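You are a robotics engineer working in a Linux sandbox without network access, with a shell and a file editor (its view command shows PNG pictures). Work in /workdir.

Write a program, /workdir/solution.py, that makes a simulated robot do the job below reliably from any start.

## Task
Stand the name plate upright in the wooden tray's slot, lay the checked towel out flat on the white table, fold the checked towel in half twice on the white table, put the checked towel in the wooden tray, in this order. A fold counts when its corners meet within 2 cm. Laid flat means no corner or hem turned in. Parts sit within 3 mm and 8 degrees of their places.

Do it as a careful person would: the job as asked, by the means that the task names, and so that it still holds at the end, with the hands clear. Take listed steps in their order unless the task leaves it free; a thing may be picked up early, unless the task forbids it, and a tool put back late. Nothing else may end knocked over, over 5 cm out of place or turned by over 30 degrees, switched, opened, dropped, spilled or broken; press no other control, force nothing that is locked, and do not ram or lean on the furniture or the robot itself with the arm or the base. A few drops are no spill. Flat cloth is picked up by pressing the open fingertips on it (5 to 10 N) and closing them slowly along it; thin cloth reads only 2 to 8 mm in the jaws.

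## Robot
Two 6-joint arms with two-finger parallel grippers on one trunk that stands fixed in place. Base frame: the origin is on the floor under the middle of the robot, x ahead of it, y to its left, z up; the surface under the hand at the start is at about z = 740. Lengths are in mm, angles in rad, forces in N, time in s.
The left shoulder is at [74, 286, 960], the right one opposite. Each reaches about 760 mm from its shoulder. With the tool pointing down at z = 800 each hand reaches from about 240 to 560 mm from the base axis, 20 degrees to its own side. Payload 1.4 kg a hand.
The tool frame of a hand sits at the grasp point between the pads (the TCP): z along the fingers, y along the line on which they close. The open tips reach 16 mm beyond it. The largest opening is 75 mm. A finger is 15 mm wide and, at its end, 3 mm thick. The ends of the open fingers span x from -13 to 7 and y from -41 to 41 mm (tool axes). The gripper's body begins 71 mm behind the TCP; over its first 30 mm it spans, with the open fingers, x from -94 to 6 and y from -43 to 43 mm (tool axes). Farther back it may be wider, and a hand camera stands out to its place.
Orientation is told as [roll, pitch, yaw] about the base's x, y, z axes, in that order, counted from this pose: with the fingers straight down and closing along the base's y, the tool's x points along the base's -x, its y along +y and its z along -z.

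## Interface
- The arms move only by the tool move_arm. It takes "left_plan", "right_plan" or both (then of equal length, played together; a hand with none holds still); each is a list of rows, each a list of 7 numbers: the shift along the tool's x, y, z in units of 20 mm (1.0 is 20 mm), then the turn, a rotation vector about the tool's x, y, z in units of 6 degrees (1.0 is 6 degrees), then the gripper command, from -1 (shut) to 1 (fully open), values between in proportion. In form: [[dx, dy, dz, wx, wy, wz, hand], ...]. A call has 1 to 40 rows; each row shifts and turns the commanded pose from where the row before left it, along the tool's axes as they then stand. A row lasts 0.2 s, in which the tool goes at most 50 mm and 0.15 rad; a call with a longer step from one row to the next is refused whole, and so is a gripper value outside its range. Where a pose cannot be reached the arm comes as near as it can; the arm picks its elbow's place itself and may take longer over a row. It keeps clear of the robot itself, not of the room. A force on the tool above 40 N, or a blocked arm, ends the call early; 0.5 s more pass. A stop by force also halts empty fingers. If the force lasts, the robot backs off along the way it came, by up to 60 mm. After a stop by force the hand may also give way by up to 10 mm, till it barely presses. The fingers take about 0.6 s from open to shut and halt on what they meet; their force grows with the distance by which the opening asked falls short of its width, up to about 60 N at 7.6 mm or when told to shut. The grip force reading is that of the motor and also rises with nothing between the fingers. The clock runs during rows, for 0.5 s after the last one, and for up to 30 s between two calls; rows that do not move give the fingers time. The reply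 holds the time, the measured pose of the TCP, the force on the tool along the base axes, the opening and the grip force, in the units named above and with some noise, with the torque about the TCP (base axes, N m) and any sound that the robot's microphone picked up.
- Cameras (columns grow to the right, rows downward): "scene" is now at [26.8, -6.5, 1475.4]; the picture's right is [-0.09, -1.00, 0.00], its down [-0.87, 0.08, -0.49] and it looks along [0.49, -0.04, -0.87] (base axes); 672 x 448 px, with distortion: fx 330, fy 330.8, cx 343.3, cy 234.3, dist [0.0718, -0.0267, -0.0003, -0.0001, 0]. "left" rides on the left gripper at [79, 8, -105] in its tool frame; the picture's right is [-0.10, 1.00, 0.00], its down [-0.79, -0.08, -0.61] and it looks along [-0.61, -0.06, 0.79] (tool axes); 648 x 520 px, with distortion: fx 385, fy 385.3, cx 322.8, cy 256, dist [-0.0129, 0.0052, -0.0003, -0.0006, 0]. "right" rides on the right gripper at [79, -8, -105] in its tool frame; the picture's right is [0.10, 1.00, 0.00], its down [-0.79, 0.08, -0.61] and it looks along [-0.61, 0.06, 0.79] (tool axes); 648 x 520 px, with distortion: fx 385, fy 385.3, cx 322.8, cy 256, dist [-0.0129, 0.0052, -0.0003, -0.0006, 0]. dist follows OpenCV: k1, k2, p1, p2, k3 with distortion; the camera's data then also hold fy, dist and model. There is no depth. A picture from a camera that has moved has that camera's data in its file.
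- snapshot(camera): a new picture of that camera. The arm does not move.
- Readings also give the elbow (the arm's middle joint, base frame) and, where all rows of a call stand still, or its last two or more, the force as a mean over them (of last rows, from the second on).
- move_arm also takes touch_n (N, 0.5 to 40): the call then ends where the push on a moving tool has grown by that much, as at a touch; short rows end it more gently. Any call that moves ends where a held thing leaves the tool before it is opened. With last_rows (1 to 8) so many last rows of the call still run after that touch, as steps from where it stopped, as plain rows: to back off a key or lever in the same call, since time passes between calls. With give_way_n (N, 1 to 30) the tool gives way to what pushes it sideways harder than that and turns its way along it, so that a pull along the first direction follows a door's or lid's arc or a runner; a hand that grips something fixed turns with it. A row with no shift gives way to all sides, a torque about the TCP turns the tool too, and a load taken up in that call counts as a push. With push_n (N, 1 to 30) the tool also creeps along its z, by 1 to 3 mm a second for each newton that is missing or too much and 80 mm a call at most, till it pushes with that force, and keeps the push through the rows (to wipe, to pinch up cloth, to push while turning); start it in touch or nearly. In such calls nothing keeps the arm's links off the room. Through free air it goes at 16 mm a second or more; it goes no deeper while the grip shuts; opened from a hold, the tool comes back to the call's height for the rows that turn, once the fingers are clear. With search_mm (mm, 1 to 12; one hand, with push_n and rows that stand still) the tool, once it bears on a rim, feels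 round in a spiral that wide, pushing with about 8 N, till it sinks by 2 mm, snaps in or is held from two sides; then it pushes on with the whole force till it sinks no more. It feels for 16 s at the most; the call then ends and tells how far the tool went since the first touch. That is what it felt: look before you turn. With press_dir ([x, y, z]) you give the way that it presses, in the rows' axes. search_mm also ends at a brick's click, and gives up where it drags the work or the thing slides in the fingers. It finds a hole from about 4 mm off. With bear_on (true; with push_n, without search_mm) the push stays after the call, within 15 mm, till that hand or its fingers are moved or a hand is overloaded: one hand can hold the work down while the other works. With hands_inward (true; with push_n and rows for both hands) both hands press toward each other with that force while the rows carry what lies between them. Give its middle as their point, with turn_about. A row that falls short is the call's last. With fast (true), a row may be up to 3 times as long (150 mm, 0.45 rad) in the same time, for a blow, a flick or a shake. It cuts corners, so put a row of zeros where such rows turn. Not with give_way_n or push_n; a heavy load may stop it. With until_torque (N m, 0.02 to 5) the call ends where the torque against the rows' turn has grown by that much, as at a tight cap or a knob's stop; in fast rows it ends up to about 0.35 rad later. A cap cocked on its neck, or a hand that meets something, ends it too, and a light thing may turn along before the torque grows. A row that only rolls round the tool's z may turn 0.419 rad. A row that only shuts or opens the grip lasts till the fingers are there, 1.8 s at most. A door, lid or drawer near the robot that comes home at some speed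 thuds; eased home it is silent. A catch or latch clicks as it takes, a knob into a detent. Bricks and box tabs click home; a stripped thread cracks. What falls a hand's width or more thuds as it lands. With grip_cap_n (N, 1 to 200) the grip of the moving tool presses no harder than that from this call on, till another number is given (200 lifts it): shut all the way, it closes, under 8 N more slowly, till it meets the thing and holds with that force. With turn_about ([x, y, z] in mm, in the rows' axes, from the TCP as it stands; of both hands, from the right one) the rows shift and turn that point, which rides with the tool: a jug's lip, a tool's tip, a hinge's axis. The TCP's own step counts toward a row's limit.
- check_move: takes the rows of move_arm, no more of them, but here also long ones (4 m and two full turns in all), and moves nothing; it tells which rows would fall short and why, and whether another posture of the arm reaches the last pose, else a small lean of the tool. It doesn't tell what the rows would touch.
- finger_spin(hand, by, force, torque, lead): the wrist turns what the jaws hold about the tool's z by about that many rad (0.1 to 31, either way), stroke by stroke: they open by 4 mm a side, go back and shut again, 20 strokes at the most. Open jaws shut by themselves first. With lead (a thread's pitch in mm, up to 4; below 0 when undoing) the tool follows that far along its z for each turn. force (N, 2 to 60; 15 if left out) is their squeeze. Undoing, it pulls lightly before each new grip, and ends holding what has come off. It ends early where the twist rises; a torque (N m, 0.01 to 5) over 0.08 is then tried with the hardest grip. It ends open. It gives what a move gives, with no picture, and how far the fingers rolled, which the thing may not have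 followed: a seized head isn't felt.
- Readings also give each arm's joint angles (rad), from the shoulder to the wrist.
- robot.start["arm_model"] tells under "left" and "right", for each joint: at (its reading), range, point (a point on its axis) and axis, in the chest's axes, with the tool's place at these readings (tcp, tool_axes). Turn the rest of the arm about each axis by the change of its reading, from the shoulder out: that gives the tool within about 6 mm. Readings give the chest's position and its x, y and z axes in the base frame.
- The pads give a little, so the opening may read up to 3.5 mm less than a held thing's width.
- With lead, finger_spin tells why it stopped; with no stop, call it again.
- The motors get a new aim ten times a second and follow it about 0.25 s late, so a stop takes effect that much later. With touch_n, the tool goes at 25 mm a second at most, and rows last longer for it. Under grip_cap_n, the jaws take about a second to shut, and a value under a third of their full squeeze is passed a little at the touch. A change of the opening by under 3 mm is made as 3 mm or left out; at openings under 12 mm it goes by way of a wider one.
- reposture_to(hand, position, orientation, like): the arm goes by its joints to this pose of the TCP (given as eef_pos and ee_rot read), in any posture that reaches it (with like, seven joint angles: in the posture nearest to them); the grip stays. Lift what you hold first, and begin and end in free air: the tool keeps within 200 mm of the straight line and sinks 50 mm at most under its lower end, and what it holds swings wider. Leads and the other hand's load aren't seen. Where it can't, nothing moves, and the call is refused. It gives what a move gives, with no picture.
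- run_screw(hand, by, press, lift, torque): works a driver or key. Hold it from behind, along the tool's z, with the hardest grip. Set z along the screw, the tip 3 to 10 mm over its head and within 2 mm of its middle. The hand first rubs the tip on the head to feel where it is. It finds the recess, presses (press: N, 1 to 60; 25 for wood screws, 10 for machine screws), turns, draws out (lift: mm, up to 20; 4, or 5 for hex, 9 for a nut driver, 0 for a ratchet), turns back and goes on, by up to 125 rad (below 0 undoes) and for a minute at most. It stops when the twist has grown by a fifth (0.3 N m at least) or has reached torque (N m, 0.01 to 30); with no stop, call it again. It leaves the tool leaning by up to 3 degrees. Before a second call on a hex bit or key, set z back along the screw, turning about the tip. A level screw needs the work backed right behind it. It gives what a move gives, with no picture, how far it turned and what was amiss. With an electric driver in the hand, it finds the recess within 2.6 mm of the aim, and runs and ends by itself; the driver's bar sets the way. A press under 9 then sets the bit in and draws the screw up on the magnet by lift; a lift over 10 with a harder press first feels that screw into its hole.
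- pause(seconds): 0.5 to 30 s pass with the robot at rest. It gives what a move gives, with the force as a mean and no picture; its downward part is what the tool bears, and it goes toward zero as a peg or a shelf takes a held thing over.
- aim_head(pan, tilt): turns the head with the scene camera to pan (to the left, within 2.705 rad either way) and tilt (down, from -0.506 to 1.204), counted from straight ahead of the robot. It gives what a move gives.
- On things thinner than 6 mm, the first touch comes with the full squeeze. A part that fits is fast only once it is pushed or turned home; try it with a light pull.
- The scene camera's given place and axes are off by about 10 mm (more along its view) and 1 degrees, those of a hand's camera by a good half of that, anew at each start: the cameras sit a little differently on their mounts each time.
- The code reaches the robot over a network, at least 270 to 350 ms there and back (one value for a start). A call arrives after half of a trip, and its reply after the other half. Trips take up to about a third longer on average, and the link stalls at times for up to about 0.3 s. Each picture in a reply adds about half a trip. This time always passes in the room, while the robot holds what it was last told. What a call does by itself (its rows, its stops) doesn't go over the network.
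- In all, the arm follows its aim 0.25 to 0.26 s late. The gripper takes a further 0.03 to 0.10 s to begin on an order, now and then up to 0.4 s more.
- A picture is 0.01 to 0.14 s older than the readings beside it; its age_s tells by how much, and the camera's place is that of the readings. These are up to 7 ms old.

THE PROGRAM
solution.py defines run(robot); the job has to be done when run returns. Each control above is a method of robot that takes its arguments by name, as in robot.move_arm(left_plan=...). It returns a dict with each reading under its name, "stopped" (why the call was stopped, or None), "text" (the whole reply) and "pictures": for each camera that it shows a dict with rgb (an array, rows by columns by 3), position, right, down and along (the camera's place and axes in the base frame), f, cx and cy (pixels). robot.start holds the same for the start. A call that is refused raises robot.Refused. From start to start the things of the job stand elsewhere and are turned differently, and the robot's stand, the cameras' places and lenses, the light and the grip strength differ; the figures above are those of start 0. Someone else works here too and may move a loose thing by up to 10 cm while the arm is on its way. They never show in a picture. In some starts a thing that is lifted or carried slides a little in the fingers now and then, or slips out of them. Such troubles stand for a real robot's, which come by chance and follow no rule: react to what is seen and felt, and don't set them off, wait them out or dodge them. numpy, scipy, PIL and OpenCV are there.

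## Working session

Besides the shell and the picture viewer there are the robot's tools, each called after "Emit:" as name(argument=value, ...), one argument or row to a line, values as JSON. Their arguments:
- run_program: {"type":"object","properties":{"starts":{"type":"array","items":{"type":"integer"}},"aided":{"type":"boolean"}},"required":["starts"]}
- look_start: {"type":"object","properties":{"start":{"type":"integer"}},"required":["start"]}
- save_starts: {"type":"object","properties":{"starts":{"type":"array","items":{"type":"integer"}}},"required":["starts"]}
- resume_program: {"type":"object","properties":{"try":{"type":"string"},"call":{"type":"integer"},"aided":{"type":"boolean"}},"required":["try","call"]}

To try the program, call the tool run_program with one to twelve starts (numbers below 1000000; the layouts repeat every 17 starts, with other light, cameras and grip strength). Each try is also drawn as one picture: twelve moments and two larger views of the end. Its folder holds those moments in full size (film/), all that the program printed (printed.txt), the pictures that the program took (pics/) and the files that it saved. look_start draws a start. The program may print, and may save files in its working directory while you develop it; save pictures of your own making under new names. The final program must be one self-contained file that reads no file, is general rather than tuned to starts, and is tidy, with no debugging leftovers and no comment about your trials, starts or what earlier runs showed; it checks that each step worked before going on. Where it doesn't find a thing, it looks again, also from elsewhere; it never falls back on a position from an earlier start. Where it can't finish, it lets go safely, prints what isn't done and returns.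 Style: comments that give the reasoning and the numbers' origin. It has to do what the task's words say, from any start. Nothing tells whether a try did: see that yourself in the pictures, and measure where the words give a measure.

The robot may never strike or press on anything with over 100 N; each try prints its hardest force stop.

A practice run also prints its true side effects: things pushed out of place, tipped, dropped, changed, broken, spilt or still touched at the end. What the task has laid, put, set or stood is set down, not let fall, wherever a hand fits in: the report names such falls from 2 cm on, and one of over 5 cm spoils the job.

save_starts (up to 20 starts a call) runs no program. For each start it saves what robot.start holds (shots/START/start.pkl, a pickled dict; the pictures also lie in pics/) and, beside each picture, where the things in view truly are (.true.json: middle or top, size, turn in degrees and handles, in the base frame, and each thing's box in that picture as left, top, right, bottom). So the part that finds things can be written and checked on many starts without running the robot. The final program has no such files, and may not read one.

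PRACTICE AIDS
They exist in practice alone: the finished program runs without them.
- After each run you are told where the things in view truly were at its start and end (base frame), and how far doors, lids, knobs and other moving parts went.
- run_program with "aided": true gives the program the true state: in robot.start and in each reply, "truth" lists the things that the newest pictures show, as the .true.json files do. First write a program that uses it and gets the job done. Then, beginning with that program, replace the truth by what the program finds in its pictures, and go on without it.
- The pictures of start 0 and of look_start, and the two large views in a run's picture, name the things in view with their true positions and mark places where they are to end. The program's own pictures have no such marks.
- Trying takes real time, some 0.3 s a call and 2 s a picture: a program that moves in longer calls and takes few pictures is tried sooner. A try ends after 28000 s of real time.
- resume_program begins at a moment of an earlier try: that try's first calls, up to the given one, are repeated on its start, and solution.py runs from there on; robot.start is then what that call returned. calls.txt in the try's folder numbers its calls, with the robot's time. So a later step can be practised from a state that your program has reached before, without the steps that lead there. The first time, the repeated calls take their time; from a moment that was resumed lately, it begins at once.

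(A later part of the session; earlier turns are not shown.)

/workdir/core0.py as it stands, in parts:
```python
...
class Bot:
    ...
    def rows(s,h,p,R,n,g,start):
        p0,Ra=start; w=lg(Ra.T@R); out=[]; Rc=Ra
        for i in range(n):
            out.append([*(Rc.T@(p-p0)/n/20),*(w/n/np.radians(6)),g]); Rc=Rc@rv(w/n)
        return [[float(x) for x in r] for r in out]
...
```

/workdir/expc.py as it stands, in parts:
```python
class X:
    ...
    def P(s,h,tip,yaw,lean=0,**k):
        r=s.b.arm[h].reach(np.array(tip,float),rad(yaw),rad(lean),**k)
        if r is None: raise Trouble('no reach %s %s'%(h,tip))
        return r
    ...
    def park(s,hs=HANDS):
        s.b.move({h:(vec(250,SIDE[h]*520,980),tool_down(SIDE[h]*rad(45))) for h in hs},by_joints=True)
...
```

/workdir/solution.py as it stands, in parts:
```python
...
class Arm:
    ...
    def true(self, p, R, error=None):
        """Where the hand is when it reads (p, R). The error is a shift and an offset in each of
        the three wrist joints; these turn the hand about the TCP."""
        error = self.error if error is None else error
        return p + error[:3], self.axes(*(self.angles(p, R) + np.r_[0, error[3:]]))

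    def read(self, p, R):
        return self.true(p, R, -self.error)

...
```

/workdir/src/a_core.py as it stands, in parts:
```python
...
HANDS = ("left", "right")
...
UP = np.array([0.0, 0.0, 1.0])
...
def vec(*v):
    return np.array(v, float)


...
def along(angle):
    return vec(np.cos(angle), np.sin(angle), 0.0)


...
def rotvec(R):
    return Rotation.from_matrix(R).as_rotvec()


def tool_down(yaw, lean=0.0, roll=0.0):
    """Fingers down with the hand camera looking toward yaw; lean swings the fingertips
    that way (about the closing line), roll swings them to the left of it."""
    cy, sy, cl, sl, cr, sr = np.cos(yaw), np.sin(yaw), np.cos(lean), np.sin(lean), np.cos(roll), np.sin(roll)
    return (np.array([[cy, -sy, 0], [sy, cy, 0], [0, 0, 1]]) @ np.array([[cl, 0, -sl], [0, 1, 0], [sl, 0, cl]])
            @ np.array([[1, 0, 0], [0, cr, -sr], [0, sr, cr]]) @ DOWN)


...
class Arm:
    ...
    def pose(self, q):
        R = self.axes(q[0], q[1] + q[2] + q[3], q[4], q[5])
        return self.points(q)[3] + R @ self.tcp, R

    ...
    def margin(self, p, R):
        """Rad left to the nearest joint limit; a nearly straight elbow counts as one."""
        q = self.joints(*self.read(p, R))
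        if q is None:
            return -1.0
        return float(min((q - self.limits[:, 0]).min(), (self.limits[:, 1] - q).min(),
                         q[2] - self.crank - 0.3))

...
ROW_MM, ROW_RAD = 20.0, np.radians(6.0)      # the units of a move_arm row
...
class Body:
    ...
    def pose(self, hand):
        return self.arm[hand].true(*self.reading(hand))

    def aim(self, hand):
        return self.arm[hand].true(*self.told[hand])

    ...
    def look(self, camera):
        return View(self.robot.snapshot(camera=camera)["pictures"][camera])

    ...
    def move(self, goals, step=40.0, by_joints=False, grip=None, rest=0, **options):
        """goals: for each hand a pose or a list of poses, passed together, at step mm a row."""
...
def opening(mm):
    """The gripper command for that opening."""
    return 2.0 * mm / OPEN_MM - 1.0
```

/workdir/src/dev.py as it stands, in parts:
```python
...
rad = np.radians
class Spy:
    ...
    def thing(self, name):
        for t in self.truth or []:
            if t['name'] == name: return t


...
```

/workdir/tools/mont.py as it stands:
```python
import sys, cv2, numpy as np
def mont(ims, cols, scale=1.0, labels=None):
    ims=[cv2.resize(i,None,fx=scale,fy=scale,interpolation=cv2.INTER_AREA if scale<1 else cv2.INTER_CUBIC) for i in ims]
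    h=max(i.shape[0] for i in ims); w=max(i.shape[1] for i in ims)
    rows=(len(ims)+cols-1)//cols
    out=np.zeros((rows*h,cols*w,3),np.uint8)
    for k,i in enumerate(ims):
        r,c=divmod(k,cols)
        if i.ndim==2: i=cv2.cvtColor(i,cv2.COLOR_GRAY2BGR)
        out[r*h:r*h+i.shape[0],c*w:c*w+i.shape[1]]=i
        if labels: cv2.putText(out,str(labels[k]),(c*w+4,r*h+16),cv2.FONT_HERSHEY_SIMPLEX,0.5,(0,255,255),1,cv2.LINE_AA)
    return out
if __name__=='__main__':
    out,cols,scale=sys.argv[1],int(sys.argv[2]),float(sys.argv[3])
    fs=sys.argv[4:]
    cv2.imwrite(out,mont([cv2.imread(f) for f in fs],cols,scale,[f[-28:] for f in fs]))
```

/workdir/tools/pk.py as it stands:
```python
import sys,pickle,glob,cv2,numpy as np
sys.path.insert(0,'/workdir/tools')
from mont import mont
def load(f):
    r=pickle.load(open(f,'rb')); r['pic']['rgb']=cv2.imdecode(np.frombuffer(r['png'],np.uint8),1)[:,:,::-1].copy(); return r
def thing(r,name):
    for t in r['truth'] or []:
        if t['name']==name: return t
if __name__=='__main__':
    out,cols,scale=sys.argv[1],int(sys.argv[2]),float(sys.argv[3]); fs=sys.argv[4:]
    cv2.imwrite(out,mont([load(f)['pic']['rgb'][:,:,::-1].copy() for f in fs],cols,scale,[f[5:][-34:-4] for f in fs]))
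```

```bash
cd /workdir; ls runs; ls runs/010_start0; ls shots/0 shots/0/*; cat shots/0/pics/*scene*.true.json 2>/dev/null | head -120; cat runs/010_start0/calls.txt | head -40
```

```text
002_start0
003_start0
004_start0
005_start0
006_start0
007_start0
008_start0
009_start0
010_start0
010_start11
010_start5
010_start7
011_start0
012_start0
013_start0
014_start0
015_start0
016_start0
017_start0
018_start0
019_start0
020_start0
021_start0
022_start0
calls.txt
film
film.png
pics
printed.txt
s003_scene.pkl
s005_left.pkl
s007_left.pkl
s010_right.pkl
s012_right.pkl
s014_right.pkl
s016_right.pkl
s018_right.pkl
s020_right.pkl
solution.py
shots/0/start.pkl

shots/0:
pics
start.pkl

shots/0/pics:
000_left.json
000_left.png
000_left.true.json
000_right.json
000_right.png
000_right.true.json
000_scene.json
000_scene.png
000_scene.true.json
{"time_s": 0.0, "things": [{"name": "name plate", "centre": [210.0, -448.0, 768.0], "size": [56.0, 8.0, 56.0], "yaw": -102.0, "tilt": 0, "foot_top_z": [740.0, 796.0], "box": [519, 293, 560, 307]}, {"name": "checked towel", "centre": [447.0, 238.0, 759.0], "corners": [[459.0, 349.0, 754.0], [340.0, 160.0, 756.0], [504.0, 135.0, 744.0], [608.0, 287.0, 741.0]], "top_z": 798.0, "own_corners": [[408.0, 245.0, 741.0], [339.0, 164.0, 770.0], [445.0, 144.0, 741.0], [608.0, 287.0, 741.0]], "lies_open": 0.3, "box": [180, 188, 259, 277]}, {"name": "white table", "top": [480.0, -55.0, 740.0], "size": [1070.0, 590.0], "yaw": -90.0}, {"name": "linen tray", "top": [470.0, -420.0, 746.0], "size": [213.0, 278.0], "yaw": -90.0}, {"name": "wooden tray", "centre": [461.0, -420.0, 755.0], "size": [225.0, 308.0, 30.0], "yaw": -90.0, "tilt": 0, "foot_top_z": [740.0, 770.0], "box": [445, 153, 556, 266]}]}1 3.5 s move_arm
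2 4.9 s aim_head
3 5.3 s snapshot
4 10.9 s move_arm
5 11.2 s snapshot
6 13.9 s move_arm
7 14.2 s snapshot
8 20.2 s move_arm
9 23.3 s move_arm
10 23.6 s snapshot
11 26.1 s move_arm
12 26.4 s snapshot
13 29.8 s move_arm
14 30.2 s snapshot
15 31.8 s move_arm
16 32.1 s snapshot
17 34.0 s move_arm
18 34.3 s snapshot
19 35.9 s move_arm
20 36.3 s snapshot
21 36.8 s check_move
22 37.1 s check_move
23 37.5 s check_move
24 37.8 s check_move
25 38.1 s check_move
```

```bash
cd /workdir; python tools/pk.py tmp/a.png 4 0.6 runs/010_start0/s*.pkl runs/010_start11/s*.pkl; python tools/pk.py tmp/b.png 2 1.3 runs/010_start{0,5,7,11}/s003*.pkl
```

```text
(no output)
```

View /workdir/tmp/a.png

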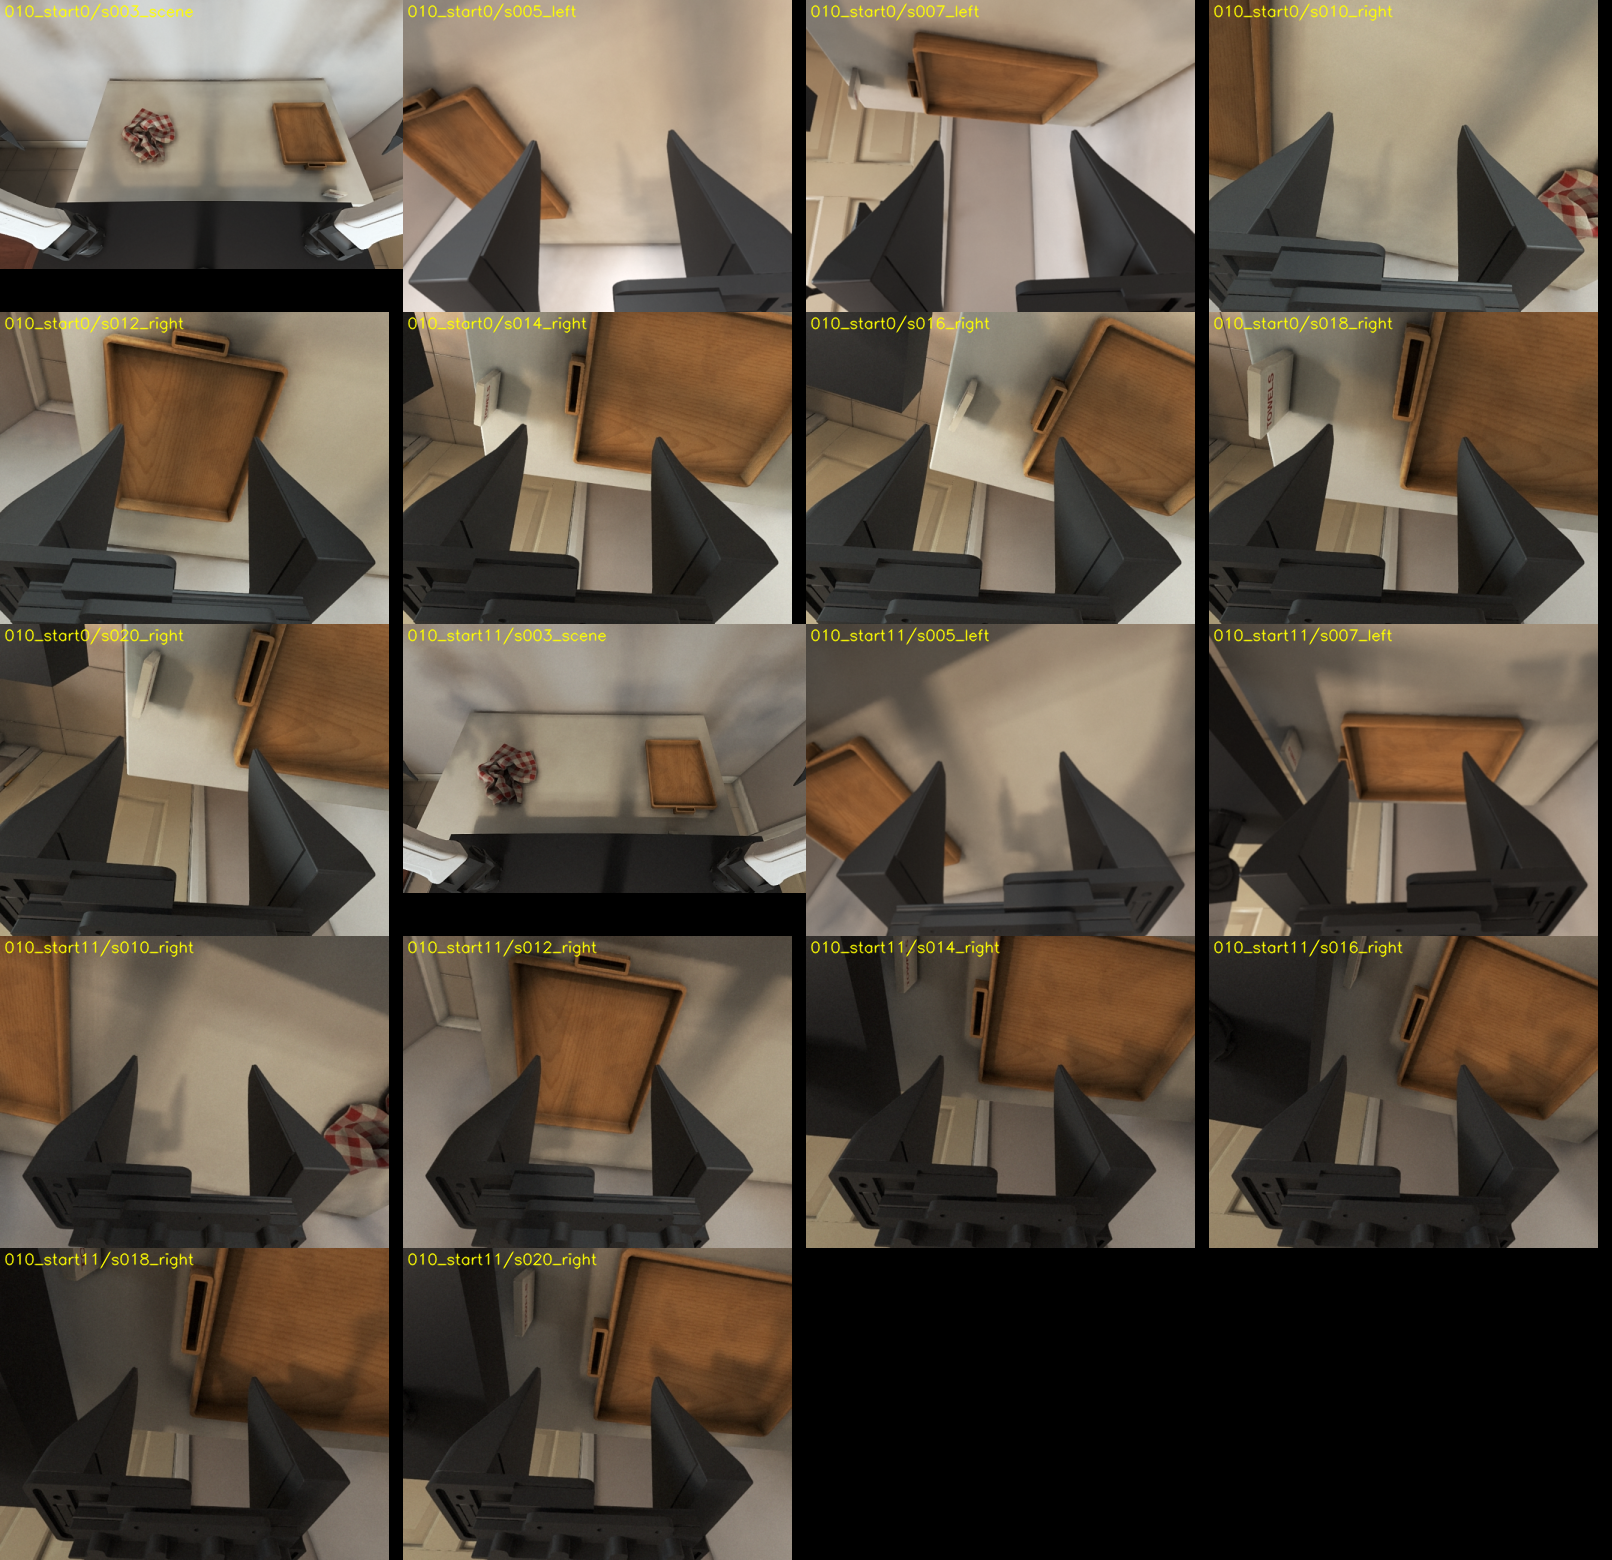

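View /workdir/tmp/b.png

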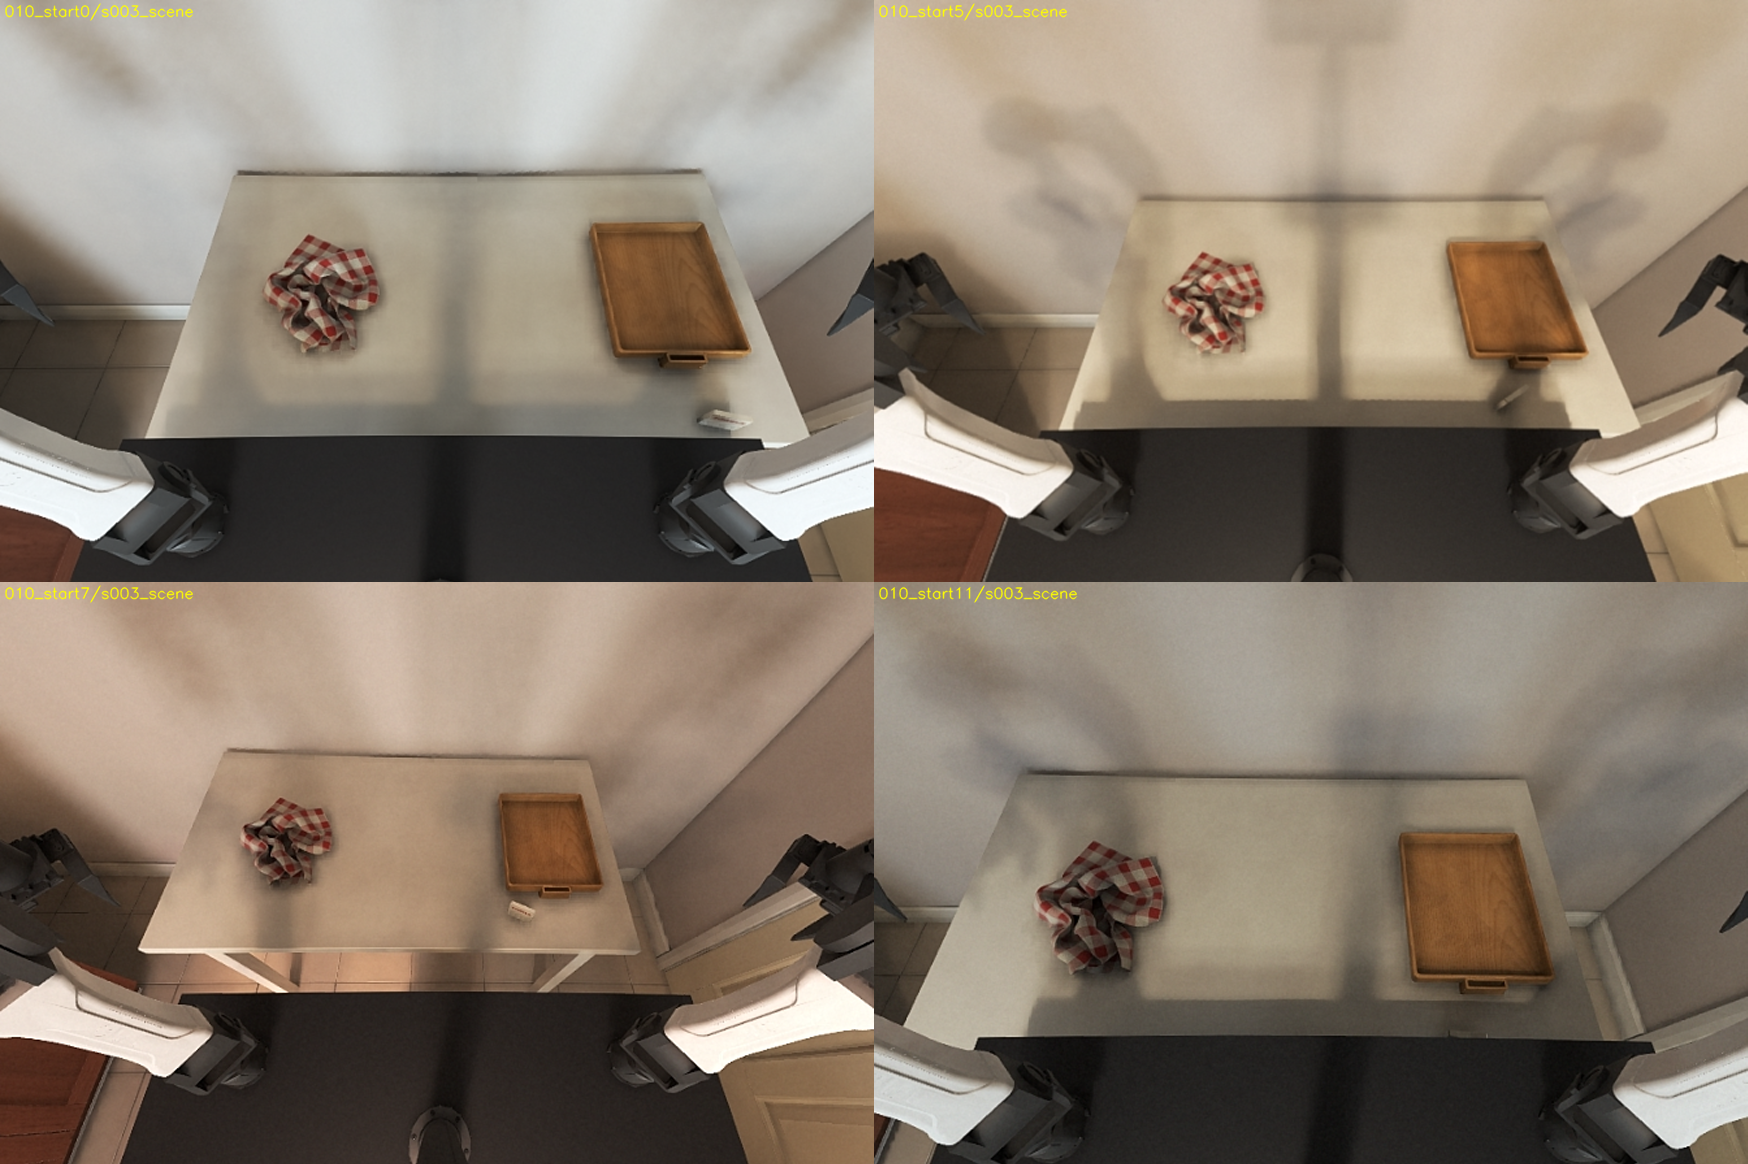

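```bash
cd /workdir; python - <<'P'
import json,glob,pickle,numpy as np
for i in range(17):
    T={}
    for f in glob.glob(f'shots/{i}/pics/*.true.json'):
        for t in json.load(open(f))['things']: T[t['name']]=t
    tr=T['linen tray']['top']; p=T.get('name plate')
    print(i,tr,p and (p['centre'],np.array(p['centre'][:2])-tr[:2],p['yaw']),T['white table']['top'])
print(open('shots/0/pics/000_right.json').read()); print(open('shots/0/pics/000_scene.json').read())
d=pickle.load(open('shots/0/start.pkl','rb')); print(d.keys()); print({k:v for k,v in d['pictures']['right'].items() if k!='rgb'})
P
cat runs/010_start11/printed.txt | tail -30; sed -n '/^def run/,$p' runs/010_start0/solution.py
```

```text
0 [470.0, -420.0, 746.0] ([210.0, -448.0, 768.0], array([-260.,  -28.]), -102.0) [480.0, -55.0, 740.0]
1 [570.0, -420.0, 746.0] ([319.0, -364.0, 768.0], array([-251.,   56.]), -89.0) [580.0, -55.0, 740.0]
2 [470.0, -420.0, 746.0] ([257.0, -493.0, 768.0], array([-213.,  -73.]), -78.0) [480.0, -55.0, 740.0]
3 [420.0, -420.0, 746.0] ([210.0, -361.0, 768.0], array([-210.,   59.]), -75.0) [430.0, -55.0, 740.0]
4 [470.0, -270.0, 746.0] ([249.0, -356.0, 768.0], array([-221.,  -86.]), -122.0) [480.0, 95.0, 740.0]
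5 [470.0, -420.0, 746.0] ([238.0, -357.0, 768.0], array([-232.,   63.]), -58.0) [480.0, -55.0, 740.0]
6 [470.0, -370.0, 746.0] ([207.0, -370.0, 768.0], array([-263.,    0.]), -91.0) [480.0, -5.0, 740.0]
7 [570.0, -270.0, 746.0] ([358.0, -180.0, 768.0], array([-212.,   90.]), -115.0) [580.0, 95.0, 740.0]
8 [520.0, -470.0, 746.0] ([329.0, -442.0, 768.0], array([-191.,   28.]), -107.0) [530.0, -105.0, 740.0]
9 [520.0, -370.0, 746.0] ([276.0, -302.0, 768.0], array([-244.,   68.]), -74.0) [530.0, -5.0, 740.0]
10 [420.0, -270.0, 746.0] ([228.0, -358.0, 768.0], array([-192.,  -88.]), -73.0) [430.0, 95.0, 740.0]
11 [420.0, -270.0, 746.0] ([181.0, -220.0, 768.0], array([-239.,   50.]), -94.0) [430.0, 95.0, 740.0]
12 [470.0, -370.0, 746.0] ([221.0, -362.0, 768.0], array([-249.,    8.]), -64.0) [480.0, -5.0, 740.0]
13 [470.0, -270.0, 746.0] ([269.0, -336.0, 768.0], array([-201.,  -66.]), -80.0) [480.0, 95.0, 740.0]
14 [570.0, -320.0, 746.0] ([335.0, -290.0, 768.0], array([-235.,   30.]), -83.0) [580.0, 45.0, 740.0]
15 [470.0, -320.0, 746.0] ([215.0, -257.0, 768.0], array([-255.,   63.]), -102.0) [480.0, 45.0, 740.0]
16 [470.0, -420.0, 746.0] ([251.0, -455.0, 768.0], array([-219.,  -35.]), -66.0) [480.0, -55.0, 740.0]
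{"position": [214.0, -169.0, 1101.8], "right": [-0.0988, 0.9951, 0.0054], "down": [0.7869, 0.0749, 0.6125], "along": [0.6092, 0.0648, -0.7904], "f": 385.0, "cx": 322.8, "cy": 256.0, "fy": 385.3, "dist": [-0.0129, 0.0052, -0.0003, -0.0006, 0], "model": "radial", "age_s": 0.047}
{"position": [26.8, -6.5, 1475.4], "right": [-0.0898, -0.996, 0.0], "down": [-0.8698, 0.0784, -0.4872], "along": [0.4852, -0.0437, -0.8733], "f": 330.0, "cx": 343.3, "cy": 234.3, "fy": 330.8, "dist": [0.0718, -0.0267, -0.0003, -0.0001, 0], "model": "radial", "age_s": 0.017}
dict_keys(['stopped', 'text', 'time', 'left_eef_pos', 'left_ee_rot', 'left_wrist_force', 'left_moment', 'left_grip_width', 'left_grip_force', 'left_joint angles', 'left_elbow', 'right_eef_pos', 'right_ee_rot', 'right_wrist_force', 'right_moment', 'right_grip_width', 'right_grip_force', 'right_joint angles', 'right_elbow', 'chest position', 'chest axes', 'head pan, tilt', 'pictures', 'arm_model'])
{'position': array([ 214. , -169. , 1101.8]), 'right': array([-0.0988,  0.9951,  0.0054]), 'down': array([0.7869, 0.0749, 0.6125]), 'along': array([ 0.6092,  0.0648, -0.7904]), 'f': 385.0, 'cx': 322.8, 'cy': 256.0, 'fy': 385.3, 'dist': array([-0.0129,  0.0052, -0.0003, -0.0006,  0.    ]), 'model': 'radial', 'age_s': 0.047}
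230 -220.0 every row is in reach
215 -220.0 right hand would fall short: row 2 (row 2: the arm would meet the robot's body; short by 52.0 mm and 0.0 rad; no clear posture reaches the last pose from here; it does with the tool turned by [0.0, 0.262, 0.0] rad about the base axes)
200 -220.0 right hand would fall short: row 2 (row 2: the arm would meet the robot's body; short by 91.0 mm and 0.0 rad; no clear posture reaches the last pose from here)
185 -220.0 right hand would fall short: row 2 (row 2: the arm would meet the robot's body; short by 138.0 mm and 0.0 rad; no clear posture reaches the last pose from here)
170 -220.0 right hand would fall short: row 2 (row 2: the arm would meet the robot's body; short by 164.0 mm and 0.0 rad; no clear posture reaches the last pose from here)
def run(robot):
    x=X(robot); b=x.b; x.robot.v=False
    x.park()
    x.robot.aim_head(pan=0.0,tilt=1.05)
    b.look('scene')
    t=np.array(x.robot.thing('linen tray')['top']); pl=x.robot.thing('name plate') 
    mid=t[1]+320
    b.move({'left':x.P('left',(t[0]-120,mid,900),-20,0)},by_joints=True); b.look('left')
    b.move({'left':x.P('left',(t[0]-50,max(t[1]+230,-150),950),-85,15)},by_joints=True); b.look('left')
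    x.park(['left'])
    b.move({'right':x.P('right',(t[0]-120,mid-60,900),10,0)},by_joints=True); b.look('right')
    b.move({'right':x.P('right',(t[0]-130,t[1],950),0,0)},by_joints=True); b.look('right')
    b.move({'right':x.P('right',(t[0]-130,t[1]+30,930),-90,0)},by_joints=True); b.look('right')
    b.move({'right':x.P('right',(max(t[0]-230,240),t[1]+30,930),-80,0)},by_joints=True); b.look('right')
    b.move({'right':x.P('right',(t[0]-154,t[1]-20,830),-90,0)},by_joints=True); b.look('right')
    pl=x.robot.thing('name plate')
    c=np.array(pl['centre']); yaw=pl['yaw']
    if c[0]>225:
        b.move({'right':x.P('right',c+UP*55+along(rad(yaw))*15,yaw,0)},by_joints=True); b.look('right')
    else:
        b.move({'right':x.P('right',(260,c[1],900),-90,0)},by_joints=True); b.look('right')
        for xx in (230,215,200,185,170):
            p0,R0=b.aim['right']; rows=[]
            for p,R in [(vec(xx,c[1],950),tool_down(rad(-90))),(vec(xx,c[1],785),tool_down(rad(-90)))]:
                rows.append([float(a) for a in np.r_[R0.T@(p-p0)/20,rotvec(R0.T@R)/ROW_RAD,1]]); p0,R0=p,R
            print(xx,c[1],robot.check_move(right_plan=rows)['text'])
```

```bash
cd /workdir; cat > exp.py <<'E'

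def run(robot):
    x=X(robot); b=x.b; x.robot.v=False
    for h in HANDS: b.arm[h].error[:]=0
    x.park()
    def chk(h,ps,g):
        p0,R0=b.told[h]; rows=[]
        for p,R in ps:
            rows.append([float(a) for a in np.r_[R0.T@(p-p0)/20,rotvec(R0.T@R)/ROW_RAD,g]]); p0,R0=p,R
        t=robot.check_move(**{h+'_plan':rows})['text']
        return 'ok' if 'every row' in t else ('body' if 'body' in t else 'far')+t.split('(row ')[1][0]
    b.move({'right':(vec(330,-300,900),tool_down(0))},by_joints=True)
    for c,yaw in (((181,-220),-94),((170,-300),-90),((207,-370),-91),((210,-361),-75),((210,-448),-102),((215,-257),-102),((221,-362),-64),((238,-357),-58),((249,-356),-122),((266,-270),-90),((266,-420),-90),((416,-420),-90)):
        s=''
        for lean in (0,-10,-20,-30,-40,-50):
            R=tool_down(rad(yaw+90),rad(lean)); p=vec(*c,785)
            s+=' | %d m%.2f %s'%(lean,b.arm['right'].margin(p,R),chk('right',[(p+vec(50,0,50),R),(p,R)],1))
        print(c,yaw,'B',s)
        s=''
        for roll in (0,10,20,30,40):
            R=tool_down(rad(yaw),0,rad(-roll)); p=vec(*c,790)
            s+=' | %d m%.2f %s'%(roll,b.arm['right'].margin(p,R),chk('right',[(p+vec(50,0,50),R),(p,R)],opening(25)))
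        print(c,yaw,'A',s)
    print(b.arm['right'].tcp,b.arm['right'].limits)
E
cat src/a_core.py src/dev.py expc.py exp.py > solution.py
```

```text
(no output)
```

Emit:
run_program(
  starts=[11],
  aided=true,
)

```text
start 11: the program ran to its end; ended at 53 s after 134 calls; force stops 0; side effects: none; picture: runs/023_start11/film.png
truly, at the start (base frame, mm): name plate middle [181.0, -220.0, 768.0], turned -94.0 degrees; checked towel middle [397.0, 388.0, 759.0], its own corners [[358.0, 395.0, 741.0], [289.0, 314.0, 770.0], [395.0, 294.0, 741.0], [558.0, 437.0, 741.0]], 30% lying open; white table top [430.0, 95.0, 740.0], turned -90.0 degrees; linen tray top [420.0, -270.0, 746.0], turned -90.0 degrees; wooden tray middle [411.0, -270.0, 755.0], turned -90.0 degrees
truly, at the end (base frame, mm): name plate middle [181.0, -220.0, 768.0], turned -94.0 degrees; checked towel middle [397.0, 388.0, 759.0], its own corners [[358.0, 395.0, 741.0], [289.0, 314.0, 770.0], [395.0, 294.0, 741.0], [558.0, 437.0, 741.0]], 30% lying open; white table top [430.0, 95.0, 740.0], turned -90.0 degrees; linen tray top [420.0, -270.0, 746.0], turned -90.0 degrees; wooden tray middle [411.0, -270.0, 755.0], turned -90.0 degrees
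m0.49 ok | -20 m0.63 ok | -30 m0.73 ok | -40 m0.59 ok | -50 m0.44 ok
(181, -220) -94 A  | 0 m0.12 body2 | 10 m0.19 body2 | 20 m0.25 body2 | 30 m0.30 body2 | 40 m0.34 body2
(170, -300) -90 B  | 0 m0.26 body1 | -10 m0.40 body2 | -20 m0.54 body2 | -30 m0.68 ok | -40 m0.61 ok | -50 m0.47 ok
(170, -300) -90 A  | 0 m0.14 body2 | 10 m0.27 body2 | 20 m0.41 body2 | 30 m0.54 body2 | 40 m0.57 body2
(207, -370) -91 B  | 0 m0.45 ok | -10 m0.59 ok | -20 m0.74 ok | -30 m0.65 ok | -40 m0.50 ok | -50 m0.34 ok
(207, -370) -91 A  | 0 m0.38 body2 | 10 m0.51 body2 | 20 m0.65 ok | 30 m0.63 ok | 40 m0.47 ok
(210, -361) -75 B  | 0 m0.43 ok | -10 m0.56 ok | -20 m0.70 ok | -30 m0.69 ok | -40 m0.54 ok | -50 m0.39 ok
(210, -361) -75 A  | 0 m0.41 body2 | 10 m0.52 body2 | 20 m0.64 ok | 30 m0.66 ok | 40 m0.51 ok
(210, -448) -102 B  | 0 m0.63 ok | -10 m0.78 ok | -20 m0.73 ok | -30 m0.57 ok | -40 m0.40 ok | -50 m0.23 far1
(210, -448) -102 A  | 0 m0.59 body2 | 10 m0.72 ok | 20 m0.72 ok | 30 m0.55 ok | 40 m0.38 ok
(215, -257) -102 B  | 0 m0.43 ok | -10 m0.58 ok | -20 m0.72 ok | -30 m0.66 ok | -40 m0.51 ok | -50 m0.36 ok
(215, -257) -102 A  | 0 m0.24 body2 | 10 m0.32 body2 | 20 m0.35 ok | 30 m0.37 ok | 40 m0.40 ok
(221, -362) -64 B  | 0 m0.45 ok | -10 m0.57 ok | -20 m0.70 ok | -30 m0.71 ok | -40 m0.56 ok | -50 m0.41 ok
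(221, -362) -64 A  | 0 m0.47 ok | 10 m0.57 ok | 20 m0.68 ok | 30 m0.68 ok | 40 m0.53 ok
(238, -357) -58 B  | 0 m0.50 ok | -10 m0.62 ok | -20 m0.75 ok | -30 m0.70 ok | -40 m0.55 ok | -50 m0.39 ok
(238, -357) -58 A  | 0 m0.53 ok | 10 m0.63 ok | 20 m0.74 ok | 30 m0.67 ok | 40 m0.51 ok
(249, -356) -122 B  | 0 m0.59 ok | -10 m0.75 ok | -20 m0.72 ok | -30 m0.55 ok | -40 m0.38 ok | -50 m0.21 far1
(249, -356) -122 A  | 0 m0.40 body2 | 10 m0.45 body2 | 20 m0.46 ok | 30 m0.46 ok | 40 m0.38 ok
(266, -270) -90 B  | 0 m0.64 ok | -10 m0.81 ok | -20 m0.69 ok | -30 m0.51 ok | -40 m0.34 ok | -50 m0.16 far1
(266, -270) -90 A  | 0 m0.46 ok | 10 m0.55 ok | 20 m0.54 ok | 30 m0.52 ok | 40 m0.34 ok
(266, -420) -90 B  | 0 m0.75 ok | -10 m0.85 ok | -20 m0.67 ok | -30 m0.49 ok | -40 m0.30 ok | -50 m0.12 far1
(266, -420) -90 A  | 0 m0.70 ok | 10 m0.84 ok | 20 m0.66 ok | 30 m0.48 ok | 40 m0.29 ok
(416, -420) -90 B  | 0 m0.74 ok | -10 m0.48 ok | -20 m0.20 far1 | -30 m-0.15 far1 | -40 m-1.00 far1 | -50 m-1.00 far1
(416, -420) -90 A  | 0 m0.79 ok | 10 m0.53 ok | 20 m0.27 far1 | 30 m-0.02 far1 | 40 m-1.00 far1
[ 44.    0.  166.3] [[-2.5  2.5]
 [-1.5  2.1]
 [ 0.   3.1]
 [-1.5  1.5]
 [-1.5  1.5]
 [-2.1  2.1]]
```

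```bash
cd /workdir
cat > exp.py <<'E'

def run(robot):
    x=X(robot); b=x.b; x.robot.v=False
    for h in HANDS: b.arm[h].error[:]=0
    x.park()
    for pan in (0,-0.55,-1.1):
        x.robot.aim_head(pan=pan,tilt=1.05); b.look('scene')
    x.robot.aim_head(pan=0,tilt=1.05)
    t=np.array(x.robot.thing('linen tray')['top'])
    b.move({'left':x.P('left',(t[0]-130,max(t[1]+130,-130),1000),-45,5)},by_joints=True); b.look('left')
    b.move({'left':x.P('left',(t[0]-20,max(t[1]+200,-150),950),-95,10)},by_joints=True); b.look('left')
    x.park(['left'])
    b.move({'right':x.P('right',(t[0]-130,t[1],950),0,0)},by_joints=True); b.look('right')
    b.move({'right':x.P('right',(t[0]-80,t[1]+50,930),-90,0)},by_joints=True); b.look('right')
    b.move({'right':x.P('right',(t[0]-170,t[1],880),0,-35)},by_joints=True); b.look('right'); print(b.pose('right')[0],np.degrees(b.now['right_ee_rot']))
    b.move({'right':x.P('right',(t[0]-130,t[1],840),0,-25)},by_joints=True); b.look('right')
    pl=x.robot.thing('name plate')
    c=np.array(pl['centre']); yaw=pl['yaw']+90
    if c[0]<275:
        b.move({'right':x.P('right',c+UP*70+along(rad(yaw))*70,yaw,-35)},by_joints=True); b.look('right')
    else:
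        b.move({'right':x.P('right',c+UP*70-along(rad(yaw))*30,yaw,0)},by_joints=True); b.look('right')
    b.move({'right':x.P('right',c+UP*50+along(rad(yaw))*15,yaw,-30 if c[0]<275 else -15)},by_joints=True); b.look('right')
    print(b.pose('right')[0]-b.aim('right')[0])
E
cat src/a_core.py src/dev.py expc.py exp.py > solution.py
```

```text
(no output)
```

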